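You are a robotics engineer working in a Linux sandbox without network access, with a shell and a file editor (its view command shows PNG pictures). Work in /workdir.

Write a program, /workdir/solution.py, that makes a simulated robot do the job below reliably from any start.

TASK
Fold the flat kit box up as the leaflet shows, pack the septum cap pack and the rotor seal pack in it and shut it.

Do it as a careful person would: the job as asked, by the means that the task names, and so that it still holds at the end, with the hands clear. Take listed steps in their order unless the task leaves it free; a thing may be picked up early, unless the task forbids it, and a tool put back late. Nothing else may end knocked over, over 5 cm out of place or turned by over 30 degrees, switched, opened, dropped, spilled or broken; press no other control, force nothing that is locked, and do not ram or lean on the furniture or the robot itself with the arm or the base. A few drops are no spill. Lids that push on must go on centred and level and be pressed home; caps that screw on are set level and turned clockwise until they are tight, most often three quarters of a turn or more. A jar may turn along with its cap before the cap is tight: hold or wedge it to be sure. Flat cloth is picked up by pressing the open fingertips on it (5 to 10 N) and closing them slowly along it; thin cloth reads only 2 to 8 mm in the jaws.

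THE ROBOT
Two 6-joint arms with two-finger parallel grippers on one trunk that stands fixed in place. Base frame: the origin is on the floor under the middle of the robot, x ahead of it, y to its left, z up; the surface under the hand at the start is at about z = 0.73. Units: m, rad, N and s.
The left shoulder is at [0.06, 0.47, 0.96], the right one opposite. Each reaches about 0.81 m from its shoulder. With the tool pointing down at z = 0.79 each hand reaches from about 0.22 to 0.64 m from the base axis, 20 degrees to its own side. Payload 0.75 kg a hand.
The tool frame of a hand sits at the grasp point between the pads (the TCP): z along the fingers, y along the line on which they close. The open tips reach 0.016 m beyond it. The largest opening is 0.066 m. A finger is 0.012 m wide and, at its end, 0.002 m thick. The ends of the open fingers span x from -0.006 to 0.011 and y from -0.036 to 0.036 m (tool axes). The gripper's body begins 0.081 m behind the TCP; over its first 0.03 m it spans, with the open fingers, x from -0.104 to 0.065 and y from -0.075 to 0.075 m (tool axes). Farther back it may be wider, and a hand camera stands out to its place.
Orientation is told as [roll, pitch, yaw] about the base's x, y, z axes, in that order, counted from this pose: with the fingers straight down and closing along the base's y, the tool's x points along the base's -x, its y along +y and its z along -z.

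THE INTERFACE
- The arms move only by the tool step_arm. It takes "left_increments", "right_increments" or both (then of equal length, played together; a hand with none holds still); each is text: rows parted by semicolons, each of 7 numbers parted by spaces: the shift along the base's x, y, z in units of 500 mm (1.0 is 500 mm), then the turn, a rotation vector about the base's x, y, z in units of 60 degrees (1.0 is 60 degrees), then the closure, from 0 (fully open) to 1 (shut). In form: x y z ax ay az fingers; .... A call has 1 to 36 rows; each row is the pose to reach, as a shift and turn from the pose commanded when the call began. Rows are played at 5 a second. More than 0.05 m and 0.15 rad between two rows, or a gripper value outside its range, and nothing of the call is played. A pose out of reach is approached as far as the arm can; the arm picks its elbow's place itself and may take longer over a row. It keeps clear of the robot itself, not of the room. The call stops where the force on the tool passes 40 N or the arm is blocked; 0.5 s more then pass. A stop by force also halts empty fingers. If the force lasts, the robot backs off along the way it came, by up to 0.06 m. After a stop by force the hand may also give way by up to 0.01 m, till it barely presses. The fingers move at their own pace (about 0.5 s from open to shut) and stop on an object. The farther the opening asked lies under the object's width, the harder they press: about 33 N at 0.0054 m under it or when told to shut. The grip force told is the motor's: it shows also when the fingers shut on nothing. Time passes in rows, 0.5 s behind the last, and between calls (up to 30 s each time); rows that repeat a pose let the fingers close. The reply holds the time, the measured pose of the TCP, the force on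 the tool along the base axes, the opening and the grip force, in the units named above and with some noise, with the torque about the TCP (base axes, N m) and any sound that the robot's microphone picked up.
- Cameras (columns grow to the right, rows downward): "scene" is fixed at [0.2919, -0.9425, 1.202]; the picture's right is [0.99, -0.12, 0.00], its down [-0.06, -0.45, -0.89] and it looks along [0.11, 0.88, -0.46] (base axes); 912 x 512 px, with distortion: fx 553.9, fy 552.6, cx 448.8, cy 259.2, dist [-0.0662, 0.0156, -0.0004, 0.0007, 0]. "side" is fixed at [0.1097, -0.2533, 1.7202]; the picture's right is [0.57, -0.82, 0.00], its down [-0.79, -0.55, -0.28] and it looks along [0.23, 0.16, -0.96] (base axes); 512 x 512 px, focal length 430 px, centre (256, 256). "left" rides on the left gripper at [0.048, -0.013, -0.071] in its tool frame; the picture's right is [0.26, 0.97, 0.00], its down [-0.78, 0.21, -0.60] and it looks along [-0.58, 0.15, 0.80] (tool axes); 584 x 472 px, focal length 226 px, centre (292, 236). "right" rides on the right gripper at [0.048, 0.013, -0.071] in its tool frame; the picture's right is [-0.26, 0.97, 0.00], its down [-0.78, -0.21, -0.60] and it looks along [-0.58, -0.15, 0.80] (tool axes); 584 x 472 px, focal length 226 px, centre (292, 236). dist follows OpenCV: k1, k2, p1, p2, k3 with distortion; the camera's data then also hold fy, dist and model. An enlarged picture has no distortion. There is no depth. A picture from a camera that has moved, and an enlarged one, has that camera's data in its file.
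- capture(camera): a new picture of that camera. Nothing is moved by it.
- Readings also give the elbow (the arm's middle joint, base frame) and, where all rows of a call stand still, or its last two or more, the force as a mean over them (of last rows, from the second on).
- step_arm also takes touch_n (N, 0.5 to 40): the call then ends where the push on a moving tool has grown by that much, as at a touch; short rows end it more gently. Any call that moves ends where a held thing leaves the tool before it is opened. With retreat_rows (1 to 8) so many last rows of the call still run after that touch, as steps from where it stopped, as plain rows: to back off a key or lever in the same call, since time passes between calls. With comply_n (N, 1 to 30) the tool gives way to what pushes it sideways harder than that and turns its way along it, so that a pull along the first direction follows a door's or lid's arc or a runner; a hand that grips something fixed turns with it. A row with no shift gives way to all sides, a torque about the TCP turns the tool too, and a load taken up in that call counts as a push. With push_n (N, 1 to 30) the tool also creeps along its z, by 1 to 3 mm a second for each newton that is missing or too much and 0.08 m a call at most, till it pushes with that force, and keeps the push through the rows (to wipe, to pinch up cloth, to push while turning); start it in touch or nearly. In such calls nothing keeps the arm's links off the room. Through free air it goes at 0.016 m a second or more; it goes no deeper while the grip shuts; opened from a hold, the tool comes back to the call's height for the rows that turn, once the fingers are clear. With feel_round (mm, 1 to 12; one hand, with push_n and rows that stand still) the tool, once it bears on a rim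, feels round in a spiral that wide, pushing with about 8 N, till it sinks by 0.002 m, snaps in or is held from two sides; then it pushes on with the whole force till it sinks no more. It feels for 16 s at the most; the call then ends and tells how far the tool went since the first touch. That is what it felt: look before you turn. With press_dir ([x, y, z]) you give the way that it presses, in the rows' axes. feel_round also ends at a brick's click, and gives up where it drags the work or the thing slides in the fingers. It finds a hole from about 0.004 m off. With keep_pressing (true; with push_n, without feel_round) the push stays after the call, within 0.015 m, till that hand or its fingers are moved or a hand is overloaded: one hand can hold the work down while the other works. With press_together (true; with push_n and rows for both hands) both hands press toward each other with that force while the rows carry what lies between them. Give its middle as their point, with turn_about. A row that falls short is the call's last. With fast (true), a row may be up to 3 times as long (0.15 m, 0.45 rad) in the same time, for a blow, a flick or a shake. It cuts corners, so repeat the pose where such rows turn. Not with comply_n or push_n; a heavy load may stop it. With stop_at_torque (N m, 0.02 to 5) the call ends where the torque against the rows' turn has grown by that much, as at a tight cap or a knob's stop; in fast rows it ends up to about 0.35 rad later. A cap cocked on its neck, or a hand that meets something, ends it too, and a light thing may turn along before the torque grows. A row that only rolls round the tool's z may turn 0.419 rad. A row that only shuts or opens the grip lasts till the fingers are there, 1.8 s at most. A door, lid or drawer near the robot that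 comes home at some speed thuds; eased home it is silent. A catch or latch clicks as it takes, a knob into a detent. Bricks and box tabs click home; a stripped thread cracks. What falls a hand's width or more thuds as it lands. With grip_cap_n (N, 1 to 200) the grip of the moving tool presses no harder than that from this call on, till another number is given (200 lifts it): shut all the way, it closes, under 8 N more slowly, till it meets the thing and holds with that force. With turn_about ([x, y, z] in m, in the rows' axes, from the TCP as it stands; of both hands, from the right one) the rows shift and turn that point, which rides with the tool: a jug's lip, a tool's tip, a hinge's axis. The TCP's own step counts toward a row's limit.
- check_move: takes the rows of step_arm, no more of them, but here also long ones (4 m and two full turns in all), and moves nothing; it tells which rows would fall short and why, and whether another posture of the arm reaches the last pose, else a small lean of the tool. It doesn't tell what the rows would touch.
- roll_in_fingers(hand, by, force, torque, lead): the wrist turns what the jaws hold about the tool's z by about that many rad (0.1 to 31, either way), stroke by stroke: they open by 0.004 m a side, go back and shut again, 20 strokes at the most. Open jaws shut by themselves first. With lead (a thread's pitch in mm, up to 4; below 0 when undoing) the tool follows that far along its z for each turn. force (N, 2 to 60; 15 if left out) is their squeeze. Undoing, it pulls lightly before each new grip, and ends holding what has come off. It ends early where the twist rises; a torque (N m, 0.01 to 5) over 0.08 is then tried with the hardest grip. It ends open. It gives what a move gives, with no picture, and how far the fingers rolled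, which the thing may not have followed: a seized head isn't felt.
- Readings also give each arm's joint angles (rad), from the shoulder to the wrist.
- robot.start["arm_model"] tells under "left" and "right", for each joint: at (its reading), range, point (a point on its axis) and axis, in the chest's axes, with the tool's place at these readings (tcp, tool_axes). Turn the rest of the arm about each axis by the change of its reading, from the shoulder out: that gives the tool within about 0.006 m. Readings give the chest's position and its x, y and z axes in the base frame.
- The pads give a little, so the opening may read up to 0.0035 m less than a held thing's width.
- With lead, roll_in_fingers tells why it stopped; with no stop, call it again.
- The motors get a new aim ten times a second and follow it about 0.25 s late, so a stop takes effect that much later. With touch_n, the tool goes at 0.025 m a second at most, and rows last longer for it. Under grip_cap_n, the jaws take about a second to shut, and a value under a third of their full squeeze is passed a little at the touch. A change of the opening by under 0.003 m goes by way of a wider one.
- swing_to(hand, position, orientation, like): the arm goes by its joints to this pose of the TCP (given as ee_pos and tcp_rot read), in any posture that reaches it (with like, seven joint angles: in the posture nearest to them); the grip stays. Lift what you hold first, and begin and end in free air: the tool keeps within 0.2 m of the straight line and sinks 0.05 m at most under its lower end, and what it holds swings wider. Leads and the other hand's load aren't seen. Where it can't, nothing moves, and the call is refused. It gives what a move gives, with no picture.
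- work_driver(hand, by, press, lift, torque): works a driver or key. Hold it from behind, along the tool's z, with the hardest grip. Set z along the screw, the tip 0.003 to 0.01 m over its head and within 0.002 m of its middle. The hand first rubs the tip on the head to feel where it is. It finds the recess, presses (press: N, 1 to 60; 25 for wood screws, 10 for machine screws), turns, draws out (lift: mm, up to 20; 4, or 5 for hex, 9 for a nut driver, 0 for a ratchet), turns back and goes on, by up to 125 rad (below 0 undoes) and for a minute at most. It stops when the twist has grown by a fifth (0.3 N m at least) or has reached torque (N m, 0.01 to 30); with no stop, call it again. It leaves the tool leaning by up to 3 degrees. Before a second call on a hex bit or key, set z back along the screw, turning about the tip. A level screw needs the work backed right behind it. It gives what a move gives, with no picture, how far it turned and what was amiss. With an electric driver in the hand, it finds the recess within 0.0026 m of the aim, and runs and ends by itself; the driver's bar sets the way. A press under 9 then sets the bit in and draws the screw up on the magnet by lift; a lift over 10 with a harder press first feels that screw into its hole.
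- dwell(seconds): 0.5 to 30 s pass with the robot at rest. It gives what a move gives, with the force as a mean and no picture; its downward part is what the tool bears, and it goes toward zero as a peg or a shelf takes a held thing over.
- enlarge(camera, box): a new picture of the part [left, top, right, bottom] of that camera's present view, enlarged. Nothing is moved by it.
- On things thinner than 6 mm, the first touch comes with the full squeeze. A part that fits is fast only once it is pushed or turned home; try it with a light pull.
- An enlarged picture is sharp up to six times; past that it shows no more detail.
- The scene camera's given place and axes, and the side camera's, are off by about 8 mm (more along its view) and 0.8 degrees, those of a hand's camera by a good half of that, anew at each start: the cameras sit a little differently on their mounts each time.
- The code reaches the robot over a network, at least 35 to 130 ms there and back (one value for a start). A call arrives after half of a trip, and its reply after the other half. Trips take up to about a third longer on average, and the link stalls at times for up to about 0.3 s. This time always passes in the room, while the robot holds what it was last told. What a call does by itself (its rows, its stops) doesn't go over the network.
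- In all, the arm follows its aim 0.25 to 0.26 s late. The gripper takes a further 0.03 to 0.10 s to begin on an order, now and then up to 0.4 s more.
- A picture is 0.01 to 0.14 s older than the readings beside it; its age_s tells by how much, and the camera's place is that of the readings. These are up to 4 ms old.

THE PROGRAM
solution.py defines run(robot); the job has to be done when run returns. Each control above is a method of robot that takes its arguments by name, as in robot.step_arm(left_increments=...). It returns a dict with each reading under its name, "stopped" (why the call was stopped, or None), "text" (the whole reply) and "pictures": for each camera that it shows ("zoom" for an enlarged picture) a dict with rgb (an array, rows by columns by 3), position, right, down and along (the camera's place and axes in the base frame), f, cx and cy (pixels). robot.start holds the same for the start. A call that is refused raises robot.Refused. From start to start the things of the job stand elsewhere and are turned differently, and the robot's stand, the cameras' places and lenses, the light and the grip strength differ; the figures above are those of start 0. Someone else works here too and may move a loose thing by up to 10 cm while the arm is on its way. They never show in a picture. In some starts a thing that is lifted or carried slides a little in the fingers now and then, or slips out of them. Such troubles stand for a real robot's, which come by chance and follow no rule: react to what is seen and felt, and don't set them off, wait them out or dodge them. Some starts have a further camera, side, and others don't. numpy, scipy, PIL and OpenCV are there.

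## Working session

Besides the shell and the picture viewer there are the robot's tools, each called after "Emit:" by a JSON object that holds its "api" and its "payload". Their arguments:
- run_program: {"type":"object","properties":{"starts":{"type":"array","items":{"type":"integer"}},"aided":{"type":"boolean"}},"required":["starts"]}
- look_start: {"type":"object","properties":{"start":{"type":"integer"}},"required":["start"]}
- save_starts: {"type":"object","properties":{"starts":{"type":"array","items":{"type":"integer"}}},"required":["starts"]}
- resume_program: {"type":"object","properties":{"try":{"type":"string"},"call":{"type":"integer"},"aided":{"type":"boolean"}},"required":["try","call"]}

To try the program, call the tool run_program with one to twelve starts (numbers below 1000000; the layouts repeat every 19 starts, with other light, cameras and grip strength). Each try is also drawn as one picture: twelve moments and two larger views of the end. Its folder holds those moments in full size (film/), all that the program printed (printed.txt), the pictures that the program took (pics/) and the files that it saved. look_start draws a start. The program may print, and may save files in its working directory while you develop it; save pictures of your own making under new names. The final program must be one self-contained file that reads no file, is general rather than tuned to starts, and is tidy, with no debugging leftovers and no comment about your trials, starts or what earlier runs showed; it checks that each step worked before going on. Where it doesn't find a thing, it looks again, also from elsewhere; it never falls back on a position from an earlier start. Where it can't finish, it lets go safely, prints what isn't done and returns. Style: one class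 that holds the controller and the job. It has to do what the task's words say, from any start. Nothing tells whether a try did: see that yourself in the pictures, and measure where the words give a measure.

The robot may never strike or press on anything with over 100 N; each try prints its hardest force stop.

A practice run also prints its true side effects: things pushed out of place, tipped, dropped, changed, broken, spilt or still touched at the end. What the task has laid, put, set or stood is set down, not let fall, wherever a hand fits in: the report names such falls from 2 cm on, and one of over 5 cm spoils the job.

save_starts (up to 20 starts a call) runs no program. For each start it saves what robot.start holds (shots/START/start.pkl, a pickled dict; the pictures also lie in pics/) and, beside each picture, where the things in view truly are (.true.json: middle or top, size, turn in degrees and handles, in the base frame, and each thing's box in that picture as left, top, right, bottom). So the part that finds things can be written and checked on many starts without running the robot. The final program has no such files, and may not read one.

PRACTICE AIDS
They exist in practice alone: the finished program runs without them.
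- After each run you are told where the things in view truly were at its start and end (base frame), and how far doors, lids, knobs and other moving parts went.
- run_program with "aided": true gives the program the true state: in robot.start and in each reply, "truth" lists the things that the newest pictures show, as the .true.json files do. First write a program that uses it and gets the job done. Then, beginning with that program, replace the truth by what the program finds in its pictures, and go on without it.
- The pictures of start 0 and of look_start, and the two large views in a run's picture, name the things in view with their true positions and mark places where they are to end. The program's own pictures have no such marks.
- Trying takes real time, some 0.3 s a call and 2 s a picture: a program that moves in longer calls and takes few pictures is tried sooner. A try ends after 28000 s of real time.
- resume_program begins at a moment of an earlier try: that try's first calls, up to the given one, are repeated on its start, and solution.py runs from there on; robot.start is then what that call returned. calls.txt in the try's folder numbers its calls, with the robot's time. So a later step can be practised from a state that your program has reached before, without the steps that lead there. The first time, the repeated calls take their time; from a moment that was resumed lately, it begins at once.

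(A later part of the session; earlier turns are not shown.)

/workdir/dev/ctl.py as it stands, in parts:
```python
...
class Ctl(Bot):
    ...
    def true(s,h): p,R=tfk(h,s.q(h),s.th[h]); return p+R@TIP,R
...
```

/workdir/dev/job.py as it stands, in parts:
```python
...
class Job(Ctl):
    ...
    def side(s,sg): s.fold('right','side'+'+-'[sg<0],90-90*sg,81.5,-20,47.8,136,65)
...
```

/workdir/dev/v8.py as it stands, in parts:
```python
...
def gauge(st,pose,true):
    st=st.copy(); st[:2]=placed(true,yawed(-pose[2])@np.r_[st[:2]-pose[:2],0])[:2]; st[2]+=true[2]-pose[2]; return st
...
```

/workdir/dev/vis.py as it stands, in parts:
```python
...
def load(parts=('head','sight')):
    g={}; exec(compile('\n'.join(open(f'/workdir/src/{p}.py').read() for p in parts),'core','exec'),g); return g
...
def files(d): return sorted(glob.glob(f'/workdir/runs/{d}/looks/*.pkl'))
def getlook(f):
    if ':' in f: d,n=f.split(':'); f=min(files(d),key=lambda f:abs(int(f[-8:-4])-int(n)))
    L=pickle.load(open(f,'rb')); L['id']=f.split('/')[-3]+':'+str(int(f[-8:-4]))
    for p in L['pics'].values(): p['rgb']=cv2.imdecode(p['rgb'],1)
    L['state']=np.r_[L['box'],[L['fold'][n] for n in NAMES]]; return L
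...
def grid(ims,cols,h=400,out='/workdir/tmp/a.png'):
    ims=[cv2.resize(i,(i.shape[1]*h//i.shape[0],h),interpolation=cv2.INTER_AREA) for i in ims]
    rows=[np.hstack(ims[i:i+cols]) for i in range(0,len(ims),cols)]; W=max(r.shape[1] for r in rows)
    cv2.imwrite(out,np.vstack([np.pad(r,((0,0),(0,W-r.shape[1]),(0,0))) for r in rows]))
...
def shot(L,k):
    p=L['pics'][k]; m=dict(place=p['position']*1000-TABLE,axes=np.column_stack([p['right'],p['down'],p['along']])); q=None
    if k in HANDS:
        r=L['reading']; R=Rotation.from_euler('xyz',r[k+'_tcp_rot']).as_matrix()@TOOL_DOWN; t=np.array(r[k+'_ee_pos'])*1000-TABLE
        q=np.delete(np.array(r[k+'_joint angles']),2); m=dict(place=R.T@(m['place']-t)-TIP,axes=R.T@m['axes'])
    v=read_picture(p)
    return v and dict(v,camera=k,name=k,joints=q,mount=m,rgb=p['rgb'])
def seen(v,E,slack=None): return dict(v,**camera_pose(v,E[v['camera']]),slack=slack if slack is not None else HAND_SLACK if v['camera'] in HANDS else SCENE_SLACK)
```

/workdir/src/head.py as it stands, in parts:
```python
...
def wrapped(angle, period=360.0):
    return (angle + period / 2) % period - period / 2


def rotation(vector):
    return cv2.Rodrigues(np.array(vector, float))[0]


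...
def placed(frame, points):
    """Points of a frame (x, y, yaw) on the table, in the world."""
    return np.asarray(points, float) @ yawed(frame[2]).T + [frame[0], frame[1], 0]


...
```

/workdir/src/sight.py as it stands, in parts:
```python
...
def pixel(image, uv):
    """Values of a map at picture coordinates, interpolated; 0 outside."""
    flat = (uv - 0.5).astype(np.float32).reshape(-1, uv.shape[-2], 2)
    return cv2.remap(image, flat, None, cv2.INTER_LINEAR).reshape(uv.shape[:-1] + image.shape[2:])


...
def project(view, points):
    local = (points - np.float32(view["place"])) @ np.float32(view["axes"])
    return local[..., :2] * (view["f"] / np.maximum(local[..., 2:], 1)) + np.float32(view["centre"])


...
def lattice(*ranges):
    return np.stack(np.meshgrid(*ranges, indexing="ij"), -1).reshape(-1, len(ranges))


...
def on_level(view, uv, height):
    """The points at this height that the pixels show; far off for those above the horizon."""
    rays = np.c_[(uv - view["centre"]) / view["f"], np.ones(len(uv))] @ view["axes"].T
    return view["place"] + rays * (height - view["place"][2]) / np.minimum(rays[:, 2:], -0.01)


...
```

```bash
cd /workdir && sed -n 148,185p src/sight.py && cat dev/vis.py && cat dev/v6.py && cat dev/v8.py && ls runs | tail -30 && grep -n "def aim" -A8 dev/ctl.py
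```

```text
    a, b = (blurred(part @ np.ones(3, "f"), 0.7) for part in (x * x - y * y, 2 * x * y))
    power = np.hypot(a, b) + 1e-9
    ridge = power / (power + 0.035 ** 2) * (power / cv2.dilate(power, np.ones((5, 5)))) ** 2
    maps = [np.maximum(a * cos(turn).astype("f") + b * sin(turn).astype("f"), 0) / power
            for turn in np.arange(DIRECTIONS) * 360 / DIRECTIONS]
    width = 0.75 * reach
    near = [np.minimum(blurred(ridge * part ** 3, width) * (1.25 * width + 0.5), 1) for part in maps]
    pad = partial(np.pad, pad_width=((1, 1), (1, 1), (0, 0)))
    return dict(view, f=view["f"] * size, centre=view["centre"] * size + 1, reach=reach,
                near=pad(np.dstack(near)), kinds=pad(blurred(shrunk(view["kinds"]), width / 2)))


def evidence(view, places, outs, normals):
    """For edge samples: how far each speaks for an edge of card there, and its weight."""
    def cell(uv):
        return (np.clip(uv[..., 1], 0, height - 1).astype(np.int32) * width
                + np.clip(uv[..., 0], 0, width - 1).astype(np.int32))

    height, width, _ = view["kinds"].shape
    uv, step = project(view, places), 2.5 + view["reach"]
    inner, along = project(view, places - step * outs), project(view, places + np.cross(outs, normals)) - uv
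    direction = np.arctan2(along[..., 0], -along[..., 1]) * (DIRECTIONS / np.pi)
    edge = view["near"].ravel()[cell(uv) * DIRECTIONS + np.rint(direction).astype(np.int32) % DIRECTIONS]
    kinds = view["kinds"].reshape(-1, 3)
    within, beyond, known = kinds[cell(inner)], kinds[cell(2 * uv - inner)], kinds[cell(uv), 2]
    weight = np.minimum(np.hypot(along[..., 0], along[..., 1]) * 1.6, 1) * known
    return edge * within[..., 1] * (0.8 + 0.5 * beyond[..., 0]) - 0.25 - 0.6 * within[..., 0], weight


def subset(edges, chosen):
    return tuple(part[chosen] for part in edges)


def cover(view, states, panels):
    """How much more card than table the panels cover beside the other ones, for each state."""
    def outlines(panels):
        return [np.rint(16 * (np.clip(project(view, np.float32(PANELS[NAMES[i]][3]) @ axes[:, i, :, :2].transpose(0, 2, 1)
                                              + origins[:, i, None]), -1e4, 1e4) / 3 - 0.5)).astype(np.int32)
# offline access to recorded looks
import sys,glob,pickle,cv2,numpy as np,time,os
sys.path.insert(0,'/workdir/dev')
np.set_printoptions(precision=1,suppress=True,linewidth=220)
def load(parts=('head','sight')):
    g={}; exec(compile('\n'.join(open(f'/workdir/src/{p}.py').read() for p in parts),'core','exec'),g); return g
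G=load(); globals().update({k:v for k,v in G.items() if k[:2]!='__'})
SHORT={n:''.join(w[0] for w in n.split()) for n in PANELS}; SHORT.update({'flap':'flap','lid':'lid','front wall':'front','back wall':'back','wall top':'top','inner wall':'in'})
def files(d): return sorted(glob.glob(f'/workdir/runs/{d}/looks/*.pkl'))
def getlook(f):
    if ':' in f: d,n=f.split(':'); f=min(files(d),key=lambda f:abs(int(f[-8:-4])-int(n)))
    L=pickle.load(open(f,'rb')); L['id']=f.split('/')[-3]+':'+str(int(f[-8:-4]))
    for p in L['pics'].values(): p['rgb']=cv2.imdecode(p['rgb'],1)
    L['state']=np.r_[L['box'],[L['fold'][n] for n in NAMES]]; return L
def camera(L,k,errors=None):
    p=L['pics'][k]; place=p['position']*1000-TABLE; axes=np.column_stack([p['right'],p['down'],p['along']])
    if k in HANDS:
        r=L['reading']; R=Rotation.from_euler('xyz',r[k+'_tcp_rot']).as_matrix()@TOOL_DOWN; t=np.array(r[k+'_ee_pos'])*1000-TABLE
        e=L['errors'][k] if errors is None else errors; q=np.delete(np.array(r[k+'_joint angles']),2); P,Q=forward(k,q,e)
        place=P+Q@(R.T@(place-t)-TIP+e[6:9]); axes=Q@rotation(e[9:12])@R.T@axes
    return dict(place=place,axes=axes)
def mkview(L,k):
    v=read_picture(L['pics'][k])
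    return v and dict(v,**camera(L,k),rgb=L['pics'][k]['rgb'],name=k)
def overlay(v,st,sc=2,col=(0,255,255),im=None):
    im=cv2.resize(v['rgb'][...,::-1],None,fx=sc,fy=sc,interpolation=cv2.INTER_CUBIC) if im is None else im
    P,o,n=edge_points(st[None],FINE_EDGES,v['place']); s=in_sight(st[None],FINE_EDGES,P,v['place'])
    for u in project(v,P[s])*sc-.5:
        if np.abs(u).max()<5000: cv2.circle(im,tuple(np.round(u*8).astype(int)),8,col,-1,cv2.LINE_AA,3)
    return im
def grid(ims,cols,h=400,out='/workdir/tmp/a.png'):
    ims=[cv2.resize(i,(i.shape[1]*h//i.shape[0],h),interpolation=cv2.INTER_AREA) for i in ims]
    rows=[np.hstack(ims[i:i+cols]) for i in range(0,len(ims),cols)]; W=max(r.shape[1] for r in rows)
    cv2.imwrite(out,np.vstack([np.pad(r,((0,0),(0,W-r.shape[1]),(0,0))) for r in rows]))
def classim(v): return (np.dstack([1-v['known'],v['table'],v['card']])*200).astype('u1')
RIGID=np.full(18,1e-3); HAND_SLACK=np.r_[[1.]*3,[.004]*3]; SCENE_SLACK=np.r_[[.7]*3,[.0007]*3]
def scene_fix(d):
    # scene camera correction from the survey look, by the true pose
    c=f'/workdir/tmp/fix_{d}.npy'
    if os.path.exists(c): return np.load(c)
    for f in files(d):
        L=getlook(f)
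        if L['tag']=='survey': break
    v=mkview(L,'scene'); st=L['state']; spot=np.r_[st[:2],0]
    S=lattice(np.arange(-60,61,5.),np.arange(-60,61,5.),[-3,0,3]); r=rate_poses([edge_maps(v,spot,4)],st,S,range(15)); b=S[r.argmax()]
    s2=st.copy(); s2[:3]+=b
    s3=refine([dict(v,slack=RIGID[:6]*[1,1,1,.01,.01,.01])],s2,np.r_[20,20,5,RIGID[3:]],(8,5,3))[0]
    # camera change that does the same
    P=placed([0,0,0],lattice([-120,0,120],[-280,-50,170],[0])); u=project(v,placed(s3,P)).astype('d'); W=placed(st,P); sl=np.r_[[8.]*3,[.014]*3]
    x=least_squares(lambda x:np.r_[(project(nudged(v,x*sl),W)-u).ravel()/2,x],np.full(6,.01),diff_step=None,jac=lambda x:np.array([(np.r_[(project(nudged(v,(x+e)*sl),W)-project(nudged(v,(x-e)*sl),W)).ravel()/2,2*e])/.02 for e in np.eye(6)*.01]).T).x*sl
    x=x+refine([dict(nudged(v,x),slack=sl)],st,RIGID,(6,4,3,2))[1][0]; np.save(c,x); return x
def views_of(L,holding=False):
    V=[]
    for k in L['pics']:
        if k in L['holding'] and not holding: continue
        v=mkview(L,k)
        if v: V.append(dict(nudged(v,scene_fix(L['id'].split(':')[0])),slack=SCENE_SLACK) if k=='scene' else dict(v,slack=HAND_SLACK))
    return V
def diff(a,b,t=2): return ' '.join(f'{n}={b[i]:.0f}{a[i]-b[i]:+.1f}' for i,n in enumerate(['x','y','yaw']+[SHORT[n] for n in NAMES]) if abs(a[i]-b[i])>t)
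def shot(L,k):
    p=L['pics'][k]; m=dict(place=p['position']*1000-TABLE,axes=np.column_stack([p['right'],p['down'],p['along']])); q=None
    if k in HANDS:
        r=L['reading']; R=Rotation.from_euler('xyz',r[k+'_tcp_rot']).as_matrix()@TOOL_DOWN; t=np.array(r[k+'_ee_pos'])*1000-TABLE
        q=np.delete(np.array(r[k+'_joint angles']),2); m=dict(place=R.T@(m['place']-t)-TIP,axes=R.T@m['axes'])
    v=read_picture(p)
    return v and dict(v,camera=k,name=k,joints=q,mount=m,rgb=p['rgb'])
def seen(v,E,slack=None): return dict(v,**camera_pose(v,E[v['camera']]),slack=slack if slack is not None else HAND_SLACK if v['camera'] in HANDS else SCENE_SLACK)
from vis import *
rng=np.random.default_rng(0)
for d in sorted(sum([glob.glob(f'/workdir/runs/{a}*') for a in sys.argv[1:]],[])):
    d=d.split('/')[-1]; Ls=[]
    for f in files(d):
        Ls.append(getlook(f))
        if Ls[-1]['tag']!='calib': break
    if not Ls or Ls[-1]['tag']!='survey': continue
    t=time.time(); true=Ls[-1]['box']; pose=true+rng.normal(size=3)*[15,15,3]; E={k:0*v for k,v in ERRORS.items()}; S=[]; ag=[]
    for L,k in [(Ls[-1],'scene')]+[(L,k) for L in Ls[:-1] for k in L['pics']]+[(Ls[-1],h) for h in HANDS]:
        v=shot(L,k); n=sum(s['camera']==k for s in S); v=v and seen(v,E,ROUGH/(1+n)**1.5 if k in HANDS else np.r_[[30.]*3,[.03]*3]); s=v and sighting(v,pose)
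        if s: S.append(s); pose,E=calibrated(S,pose,E)
        else: ag.append(len(S))
    chi=[]
    for s in S:
        c=camera_pose(s,E[s['camera']]); g=s['weights']@np.r_[c['place']-placed(pose,s['place']),rotation_vector(c['axes']@(yawed(pose[2])@s['axes']).T)]; chi.append(int(g@g))
    out=[]
    for h,P in(('right',[(440,-100,3),(260,-60,30),(380,-220,3)]),('left',[(340,100,3),(450,170,10)])):
        for p in P:
            q=inverse(h,np.array(p,float),about_z(-SIDE[h]*.9)@about_y(-.2)@TOOL_DOWN,Ls[-1]['errors'][h]); a=forward(h,q,E[h])[0]
            out.append(placed(true,yawed(-pose[2])@(a-[*pose[:2],0]))-p)
    print(d,f'{time.time()-t:.0f}s',pose-true,ag,chi,'\n    ',*out)
    pickle.dump((pose,true,E),open(f'/workdir/tmp/cal_{d}.pkl','wb'))
from vis import *
def parts_of(tag):
    for k in FOLDS:
        if tag.startswith(k): return [k]
    return ['inner wall'] if tag=='front' else ['lid'] if tag.startswith(('raise','shut')) else []
def gauge(st,pose,true):
    st=st.copy(); st[:2]=placed(true,yawed(-pose[2])@np.r_[st[:2]-pose[:2],0])[:2]; st[2]+=true[2]-pose[2]; return st
if __name__=='__main__':
  R=[]
  for d in sorted(sum([glob.glob(f'/workdir/runs/{a}*') for a in sys.argv[2:]],[])):
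    d=d.split('/')[-1]; pose,true,E=pickle.load(open(f'/workdir/tmp/cal_{d}.pkl','rb')); st=np.r_[pose,[0]*15]; T=[]; pt=true; bad=[]
    for f in files(d):
        L=getlook(f)
        if L['tag']=='calib': continue
        if os.environ.get('ONLY') and not L['tag'].startswith(tuple(os.environ['ONLY'].split(','))): st=gauge(L['state'],true,pose); pt=L['box']; continue
        t=time.time(); V=[seen(v,E) for v in(shot(L,k) for k in L['pics'] if k not in L['holding']) if v]
        if np.abs(L['box']-pt).max()>15: st[:3]=gauge(L['box'],true,pose)+[8,-8,2]
        pt=L['box']; st,q,sd=tracked(V,st,parts_of(L['tag']),24); T.append(time.time()-t); g=gauge(st,pose,true); e=g-L['state']
        R.append((L['id'],L['tag'],g,L['state'],q,sd,list(L['holding'])))
        if np.abs(e[:2]).max()>3 or abs(e[2])>1.5 or np.abs(e[3:]).max()>6:
            print(L['id'],L['tag'][:14],f'q{q:.2f}',diff(g,L['state'],3)); st=gauge(L['state'],true,pose)
    print(d,len(T),f'{np.mean(T):.2f}s',flush=True)
  pickle.dump(R,open(f'/workdir/tmp/trk{sys.argv[1]}.pkl','wb'))
055_start1
055_start10
055_start17
055_start18
055_start3
055_start5
056_start1
056_start10
056_start17
056_start3
056_start5
057_start14
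057_start2
057_start6
057_start9
058_start11
058_start15
058_start4
058_start7
059_start0
059_start12
059_start13
059_start16
059_start8
060_start1
060_start10
060_start14
060_start18
060_start3
060_start6
84:def aim(tilt,az,roll):
85-    """fingers point down, leaning by tilt so that the tip is toward azimuth az; roll = azimuth of tool y minus 90"""
86-    z=np.array([sind(tilt)*cosd(az),sind(tilt)*sind(az),-cosd(tilt)])
87-    return rv(np.radians(tilt)*np.array([sind(az),-cosd(az),0]))@rz(roll)@R0
88-def ang(b): return {k:b.T[v]['now'] for k,v in TRUE.items() if v in b.T}
89-def angs(b):
90-    A=ang(b); P=b.__dict__.setdefault('shown',{}); C={k:v for k,v in A.items() if abs(v-P.get(k,0))>1.5}; P.update(C); return ' '.join(f'{k}={v:.0f}' for k,v in C.items())
91-def corner(R,g,side):
92-    """offset from the tip middle to the lowest corner of the finger on the given side (world direction)"""
```

```bash
cd /workdir && cat > dev/p1.py <<'E'
from vis import *
ims=[]
for d in ['060_start1','060_start18','059_start8']:
    Ls=[getlook(f) for f in files(d)]
    for L in [l for l in Ls if l['tag']=='survey'][:1]+[l for l in Ls if l['tag'].startswith('pack')][:1]:
        for k in ('left','scene'):
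            ims.append(L['pics'][k]['rgb'][...,::-1])
        print(L['id'],L['tag'],L['packs'])
grid(ims,4,330)
E
OMP_NUM_THREADS=1 python dev/p1.py; python -c "
import json;d=json.load(open('/workdir/shots/3/pics/000_scene.true.json')) if 0 else None
import glob;f=glob.glob('/workdir/shots/3/**/*scene*.true.json',recursive=True);print(f);d=json.load(open(f[0]));print([t for t in d['things'] if 'pack' in t['name'] or 'leaf' in t['name']]);print([t['name'] for t in d['things']])"
```

```text
060_start1:41 survey {'septum cap pack': array([282., 207., -74.]), 'rotor seal pack': array([ 413.,  157., -144.])}
060_start18:41 survey {'septum cap pack': array([ 432.,  195., -142.]), 'rotor seal pack': array([ 567.,   91., -169.])}
060_start18:481 pack the septum cap pack {'septum cap pack': array([425.,  39., -90.]), 'rotor seal pack': array([575., 178.,  90.])}
059_start8:41 survey {'septum cap pack': array([445., 341.,  94.]), 'rotor seal pack': array([517., 163.,  29.])}
['/workdir/shots/3/pics/000_scene.true.json']
[{'name': 'septum cap pack', 'centre': [0.421, 0.172, 0.742], 'size': [0.09, 0.048, 0.024], 'yaw': -133.0, 'tilt': 0, 'foot_top_z': [0.73, 0.754], 'box': [343, 247, 395, 280]}, {'name': 'rotor seal pack', 'centre': [0.609, 0.12, 0.741], 'size': [0.078, 0.042, 0.022], 'yaw': -55.0, 'tilt': 0, 'foot_top_z': [0.73, 0.752], 'box': [457, 252, 509, 280]}]
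['flat kit box', 'septum cap pack', 'flat kit box inside', 'rotor seal pack', 'flat kit box inner wall', 'flat kit box right side', 'flat kit box wall top', 'flat kit box right front ear', 'flat kit box right back ear', 'flat kit box left front ear', 'flat kit box front wall', 'flat kit box back wall', 'flat kit box right lid wing', 'flat kit box lid', 'flat kit box left side', 'flat kit box left back ear']
```

View /workdir/tmp/a.png

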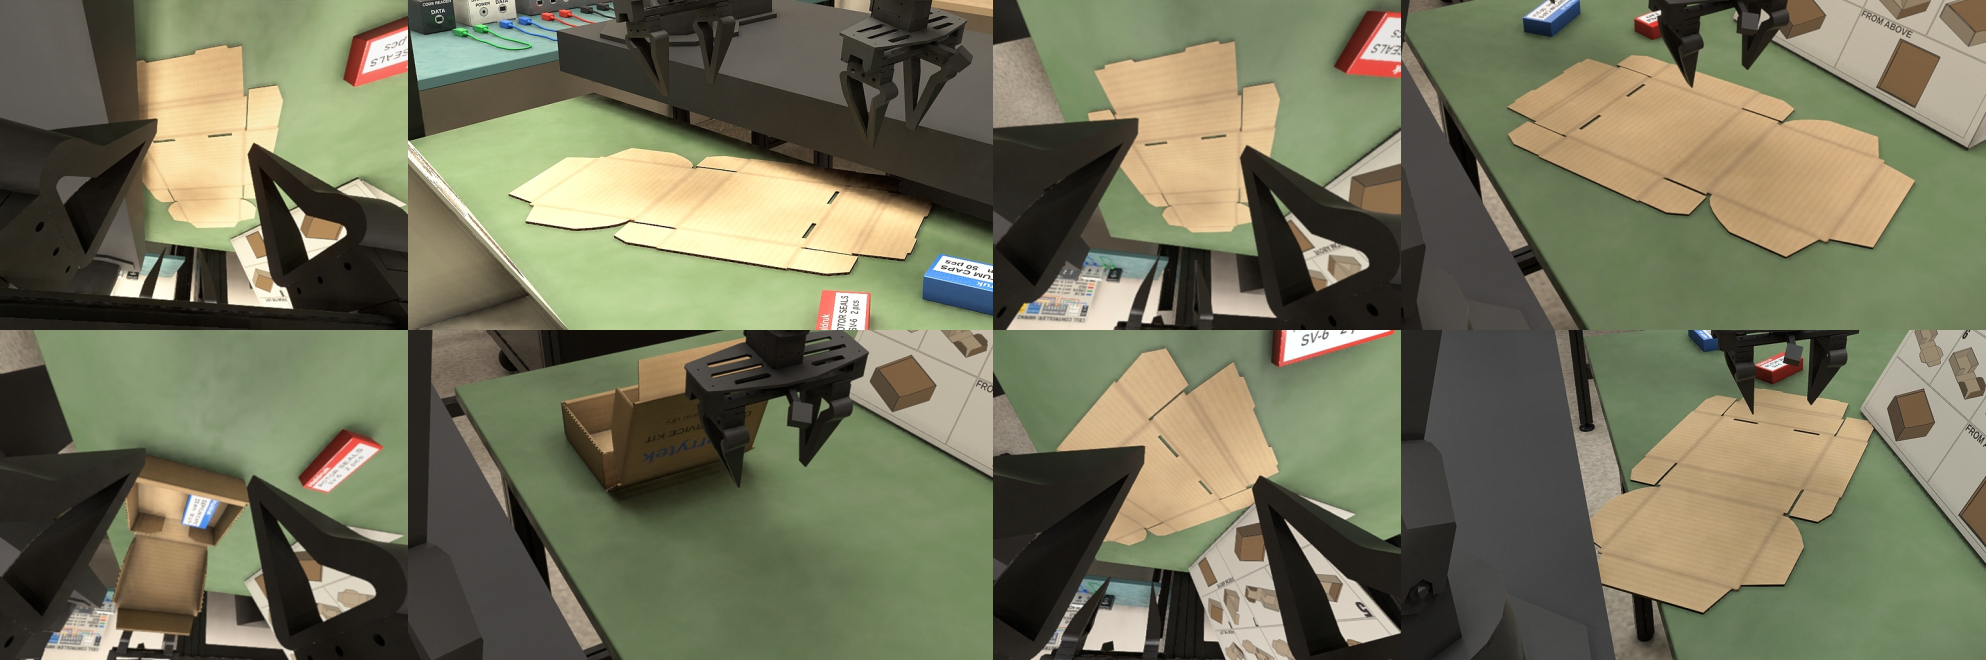

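```bash
cd /workdir && cat > src/packs.py <<'E'


# ---------------------------------------------------------------------- the packs in pictures

def coloured(view, name):
    """The pixels that have a pack's colour: blue for the septum caps, red for the rotor seals."""
    _, warm, yellow = cv2.split(view["tone"])
    if name == "septum cap pack":
        return (yellow < -0.42) & (warm + yellow < -0.45)
    return (warm > 0.7) & (yellow < 0)


def pack_spots(view, name):
    """Places on the table, within the arms' reach, where the view shows a pack's colour."""
    mask = cv2.morphologyEx(np.uint8(coloured(view, name)), cv2.MORPH_CLOSE, np.ones((9, 9)))
    _, _, stats, middles = cv2.connectedComponentsWithStats(mask)
    spots = on_level(view, middles[1:], 14)
    sizes = stats[1:, cv2.CC_STAT_AREA] * np.sum((spots - view["place"]) ** 2, 1) / view["f"] ** 2
    return spots[(sizes > 250) & (np.abs(spots[:, :2] - [470, 80]) < [300, 400]).all(1), :2]


def pack_rater(view, name, spot):
    """A function that tells how well packs near the spot, given by their corners, fill their
    outlines in the view with pack rather than table or card; None if the spot is out of sight."""
    middle = np.r_[spot, 12]
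    depth, uv = (middle - view["place"]) @ view["axes"][:, 2], project(view, middle)
    if depth < 50 or (uv < -60).any() or (uv > np.add(view["tone"].shape[1::-1], 60)).any():
        return None
    table, card, known = cv2.split(view["kinds"])
    gain = np.maximum(coloured(view, name), 0.5 * (known - table - card)) - table - 0.3 * card
    ahead = (middle - view["place"]) / np.linalg.norm(middle - view["place"])
    turn = np.cross(view["axes"][:, 2], ahead)
    close = dict(view, f=np.linalg.norm(middle - view["place"]) * 0.7, centre=np.array([80, 80]),
                 axes=rotation(turn * np.arcsin(np.linalg.norm(turn)) / np.linalg.norm(turn)) @ view["axes"])
    rays = np.c_[(lattice(*[np.arange(160) + 0.5] * 2) - 80) / close["f"], np.ones(160 ** 2)]
    gain = pixel(gain, project(view, view["place"] + 99 * rays @ close["axes"].T).reshape(160, 160, 2)).T

    def rate(corners):
        sums = []
        for points in np.int32(16 * np.clip(project(close, corners) - 0.5, -999, 999)):
            mask = cv2.fillConvexPoly(np.zeros(gain.shape, np.uint8), cv2.convexHull(points), 1, shift=4)
            sums.append(gain[mask.view(bool)].sum())
        return np.array(sums) / (0.7 ** 2 * PACKS[name][0] * PACKS[name][1])

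    return rate


def fit_pack(views, name, spot, sizes):
    """The best fit and pose (x, y, yaw) of a pack of these sizes near the spot."""
    def rates(poses):
        corners = np.float32([placed(pose, lattice((-0.5, 0.5), (-0.5, 0.5), (0, 1)) * sizes) for pose in poses])
        return sum(rate(corners) for rate in raters) + np.zeros(len(poses))

    raters = [rate for view in views if (rate := pack_rater(view, name, spot))]
    poses = lattice(*[np.arange(-24, 25, 12)] * 2, np.arange(-90, 90, 18)) + [*spot, 0]
    for step in (8, 6, 4, 3, 2, 1.5, 1, 0.7):
        poses = poses[np.argmax(rates(poses))] + lattice(*[(0, -step, step)] * 2, (0, -1.3 * step, 1.3 * step))
    fits = rates(poses)
    return fits.max(), poses[np.argmax(fits)]


def find_pack(views, name):
    """How well a pack fits at best, its pose there and whether it lies on its side."""
    found, tried = [(0, None, False)], []
    for spot in (spot for view in views for spot in pack_spots(view, name)):
        if all(np.linalg.norm(spot - other) > 35 for other in tried):
            tried.append(spot)
            found.append((*fit_pack(views, name, spot, PACKS[name]), False))
            fit, pose = fit_pack(views, name, spot, np.take(PACKS[name], (0, 2, 1)))
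            found.append((0.9 * fit, pose, True))
    return max(found, key=lambda item: item[0])
E
sed -i "s/def load(parts=('head','sight'))/def load(parts=('head','sight','packs'))/" dev/vis.py
cat > dev/p2.py <<'E'
from vis import *
from v8 import gauge
cams=os.environ.get('CAMS','left,scene').split(',')
for d in sorted(sum([glob.glob(f'/workdir/runs/{a}*') for a in sys.argv[1:]],[])):
    d=d.split('/')[-1]; pose,true,E=pickle.load(open(f'/workdir/tmp/cal_{d}.pkl','rb'))
    for f in files(d):
        L=getlook(f)
        if not L['tag'].startswith(tuple(os.environ.get('ONLY','survey').split(','))): continue
        V=[seen(v,E) for v in(shot(L,k) for k in L['pics'] if k not in L['holding'] and k in cams) if v]; o=f"{L['id']} {L['tag'][:12]}"
        for n in PACKS:
            t=time.time(); q,p,side=find_pack(V,n); t=time.time()-t
            if p is None: o+=f' | {n[:3]} none {n in L["T"]}'; continue
            e=gauge(p,pose,true)-L['packs'][n]; e[2]=wrapped(e[2],180); o+=f' | {n[:3]} q{q:.2f} {e} {"SIDE"*side} {t:.1f}s'
        print(o)
E
OMP_NUM_THREADS=1 python dev/p2.py 057 058 059 060
```

```text
057_start14:41 survey | sep q0.21 [-16.6  -3.6  46.7]  0.1s | rot q1.06 [-1.3  0.9  0.3]  0.1s
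057_start2:41 survey | sep q0.63 [-4.3 -7.6 -0.3] SIDE 0.1s | rot q0.70 [ 0.2  1.4 -1.4]  0.3s
057_start6:41 survey | sep q0.63 [ 0.2  0.3 -1.5]  0.1s | rot q0.44 [ 0.1  1.  -1.4]  0.2s
057_start9:41 survey | sep q0.91 [ 0.1 -0.2 -0.8]  0.1s | rot q1.11 [-0.1  0.6 -0.6]  0.1s
058_start11:41 survey | sep q0.46 [-24.7 -16.2 -88.3]  0.2s | rot q0.18 [ 0.7  2.7 -3.9]  0.1s
058_start15:41 survey | sep q0.95 [ 0.  -0.4 -0.6]  0.1s | rot q0.14 [ 1.8  4.9 12.2]  0.1s
058_start4:41 survey | sep q0.37 [ 0.7 -2.2  0.2]  0.2s | rot q0.81 [-1.6  0.3 -1.2]  0.2s
058_start7:41 survey | sep q0.89 [ 0.2 -0.2  0.6]  0.2s | rot q0.91 [-0.1  0.7  0.5]  0.1s
059_start0:41 survey | sep none True | rot q0.35 [0.8 0.2 2.6]  0.1s
059_start12:41 survey | sep none True | rot q0.40 [-0.9  2.5 -0.1]  0.1s
059_start13:41 survey | sep q0.69 [1.7 1.7 0.5]  0.1s | rot q0.49 [-0.1  0.7  1.2]  0.1s
059_start16:41 survey | sep q0.55 [ 0.5  0.1 -0.3]  0.1s | rot q0.43 [-0.1 -1.6  1.6]  0.1s
059_start8:41 survey | sep q0.30 [-0.9 -4.  -2.3]  0.1s | rot q0.54 [0.9 0.9 1.2]  0.1s
060_start1:41 survey | sep q0.49 [ 0.2  0.3 -0.5]  0.1s | rot q0.49 [ 2.   1.1 -0.1]  0.1s
060_start10:41 survey | sep q0.73 [-0.7 -0.4  0.6]  0.1s | rot q0.36 [-1.2 -3.2  0.9]  0.1s
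060_start14:41 survey | sep q0.21 [-15.   -7.9  51.7]  0.1s | rot q1.06 [ 0.4 -0.  -0.6]  0.1s
060_start18:41 survey | sep q0.61 [-0.4 -0.8 -0. ]  0.1s | rot q0.59 [1.8 2.5 2.1]  0.1s
060_start3:41 survey | sep q0.52 [-1.6 -0.5 -0.8]  0.1s | rot q0.38 [-0.8  1.7 -0. ]  0.1s
060_start6:41 survey | sep q0.63 [ 0.3  0.2 -2.1]  0.1s | rot q0.46 [-0.2  0.9 -0.1]  0.1s
```

```bash
cd /workdir && python - <<'E'
import glob,re,numpy as np,collections
D=collections.defaultdict(list)
for f in glob.glob('runs/0[56][0-9]_start*/trace.txt'):
    if int(f[5:8])<57: continue
    for l in open(f):
        m=re.match(r'(\d+) (\S+/travel) \w at\[.*?\] e\[(.*?)\] dR\[.*?\] F(\d+)',l)
        if m: D[m[2]].append([*map(float,m[3].split()),float(m[4])])
for k,v in D.items():
    v=np.array(v); print(k,len(v),'xy',np.percentile(np.hypot(v[:,0],v[:,1]),[50,90,100]).round(),'z',np.percentile(v[:,2],[0,10,50,90,99,100]).round(),'F',np.percentile(v[:,3],[50,100]).round())
E
cat dev/logs.py; cat dev/showlook.py; ls runs/060_start18; ls src; cat runs/060_start18/log.txt | cut -c1-150
```

```text
slide_box/travel 60 xy [2. 4. 5.] z [-4. -3.  0.  2.  6.  6.] F [ 9. 20.]
crease/travel 94 xy [ 2.  5. 10.] z [-3. -2. -1.  1.  3.  5.] F [ 4. 16.]
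hold/travel 213 xy [ 2.  4. 10.] z [-7. -2.  0.  3.  9. 11.] F [ 9. 20.]
turn_over/travel 106 xy [1. 3. 8.] z [-5. -2.  0.  3.  4.  5.] F [ 4. 13.]
lead_box/travel 101 xy [2. 4. 5.] z [-4. -3. -1.  2.  4.  5.] F [ 5. 18.]
twist_ear/travel 77 xy [2. 4. 6.] z [-5. -1.  0.  4.  7.  8.] F [5. 8.]
flatten_ear/travel 100 xy [2. 4. 6.] z [-4. -2.  0.  2.  4.  6.] F [5. 8.]
raise_front/travel 20 xy [2. 3. 5.] z [-5. -2. -1.  1.  4.  4.] F [4. 7.]
lock_front/travel 30 xy [2. 5. 6.] z [-6. -2.  0.  1.  2.  2.] F [ 5. 17.]
tip_lid_up/travel 8 xy [2. 3. 4.] z [-1. -1.  0.  1.  1.  1.] F [6. 8.]
sweep_lid/travel 17 xy [3. 6. 6.] z [-2. -1.  1.  2.  2.  2.] F [8. 9.]
carry/travel 50 xy [3. 5. 6.] z [-12.  -3.  -1.   3.  13.  13.] F [ 6. 28.]
draw_nearer/travel 3 xy [2. 3. 3.] z [-1. -1. -1. -1. -1. -1.] F [5. 6.]
press_top/travel 22 xy [2. 3. 4.] z [-3. -2. -1.  1.  3.  3.] F [5. 6.]
roll_front/travel 6 xy [4. 4. 5.] z [-1. -0.  5. 12. 13. 13.] F [10. 10.]
# compact view of a run's logs: one line a step
import sys,glob,re
for d in sorted(glob.glob(f'/workdir/runs/{sys.argv[1]}_start*')):
    out=[]; tag=None
    for l in open(d+'/log.txt'):
        l=l.strip(); m=re.match(r'(\d+) t=(\d+) (.*?): (.*?) ?\[(.*)\]',l)
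        if m:
            if m[3]!=tag: tag=m[3]; out.append(f'\n {m[1]}/{m[2]}s {tag[:16]}:')
            out.append(' '+(m[4] or '.')+(' |' if m[4] else ''))
        elif not l.startswith(('right 8','left 8')): out.append(' <'+re.sub(r'\s+',' ',l)[:70]+'>')
    print('==',d.split('/')[-1],''.join(out))
# showlook.py RUNDIR:N ... -> tmp/a.png (pictures of recorded looks, one row a look)
import sys,pickle,cv2,numpy as np,glob
rows=[]
for a in sys.argv[1:]:
    d,n=a.split(':'); fs=sorted(glob.glob(f'/workdir/runs/{d}/looks/*.pkl')); f=min(fs,key=lambda f:abs(int(f[-8:-4])-int(n))); L=pickle.load(open(f,'rb'))
    ims=[cv2.imdecode(p['rgb'],1)[...,::-1] for p in L['pics'].values()]
    rows.append(np.hstack([cv2.resize(i,(i.shape[1]*400//i.shape[0],400),interpolation=cv2.INTER_AREA) for i in ims])); print(f,L['tag'],[i.shape for i in ims])
W=max(r.shape[1] for r in rows); cv2.imwrite('/workdir/tmp/a.png',np.vstack([np.pad(r,((0,0),(0,W-r.shape[1]),(0,0))) for r in rows]))
calls.txt
film
film.png
log.txt
looks
pics
printed.txt
solution.py
trace.txt
arms.py
head.py
packs.py
sight.py
steps.py
right 8 [  0   5   3 -13 -16 -32   3   5   2   9   4  -1  -3   2   0   3   0]
left 8 [-20  -3   4  49  -5   1  -1   3   1   3   7   0  -1   1   2   4  -1]
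41 t=78 survey:  [ 430. -132.   25.]
49 t=94 move the septum cap pack:  [ 430. -132.   25.]
60 t=123 move the septum cap pack:  [ 430. -132.   25.]
70 t=146 move the rotor seal pack:  [ 430. -132.   25.]
84 t=166 far side up:  [365. -77.   6.]
95 t=184 far side up: fs=16 [357. -81.   5.]
108 t=208 far side up: fs=84 ffe=-38 fbe=-38 [357. -82.   5.]
120 t=223 far side up:  [354. -69.   0.]
132 t=242 far side up: fs=92 ffe=-42 fbe=-42 [355. -70.   0.]
145 t=260 near side up:  [404. -69.  -5.]
156 t=275 near side up: ns=18 [408. -66.  -6.]
168 t=296 near side up: ns=85 nfe=-38 nbe=-38 [410. -67.  -5.]
178 t=309 near side up: ns=91 nfe=-40 nbe=-40 [410. -68.  -5.]
191 t=328 far back ear in: fs=90 [339. -29.   1.]
205 t=360 far back ear in: fs=87 fbe=86 [342. -29.   1.]
   FAIL row 14 (right hand):  40 N ( fold_ear/flatten_ear
225 t=403 near back ear in: ns=88 nbe=67 [341. -18.  -0.]
235 t=419 near back ear in: ns=86 nbe=91 [343. -20.   0.]
249 t=453 far front ear in: fs=86 ffe=91 [346. -19.  -0.]
260 t=469 near front ear in: fs=90 [339. -27.  -0.]
275 t=507 near front ear in: ns=89 nfe=93 [339. -27.   0.]
287 t=531 front: in=7 [339. -27.   1.]
298 t=552 front: top=2 in=36 [340. -27.   1.]
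308 t=572 front: front=45 in=31 [340. -27.   1.]
   TEXT 319 heard: click, click
327 t=612 front: front=89 top=89 in=90 nfe=90 [344. -20.   4.]
340 t=628 far wing up:  [360.  41.   0.]
351 t=645 far wing up:  [355.  42.   0.]
362 t=662 far wing up: fw=17 [353.  41.  -2.]
375 t=686 far wing up: fw=96 [353.  40.  -2.]
386 t=712 flap up: flap=18 [355.  44.  -2.]
399 t=738 flap up: flap=68 [356.  45.  -2.]
412 t=760 near wing up:  [389.  46.  -0.]
423 t=776 near wing up: nw=17 [395.  50.  -1.]
435 t=792 near wing up:  [387.  41.   0.]
448 t=815 near wing up: nw=94 [388.  41.   0.]
459 t=835 raise the back wall: back=8 lid=24 nw=90 [390.  39.  -1.]
469 t=857 raise the back wall: back=37 lid=26 fbe=90 [393.  41.  -1.]
481 t=887 pack the septum cap pack:  [396.  42.  -1.]
493 t=918 pack the rotor seal pack:  [393.  40.  -1.]
510 t=957 shut the lid: back=87 lid=93 flap=87 [395.  42.  -2.]
ALL DONE
```

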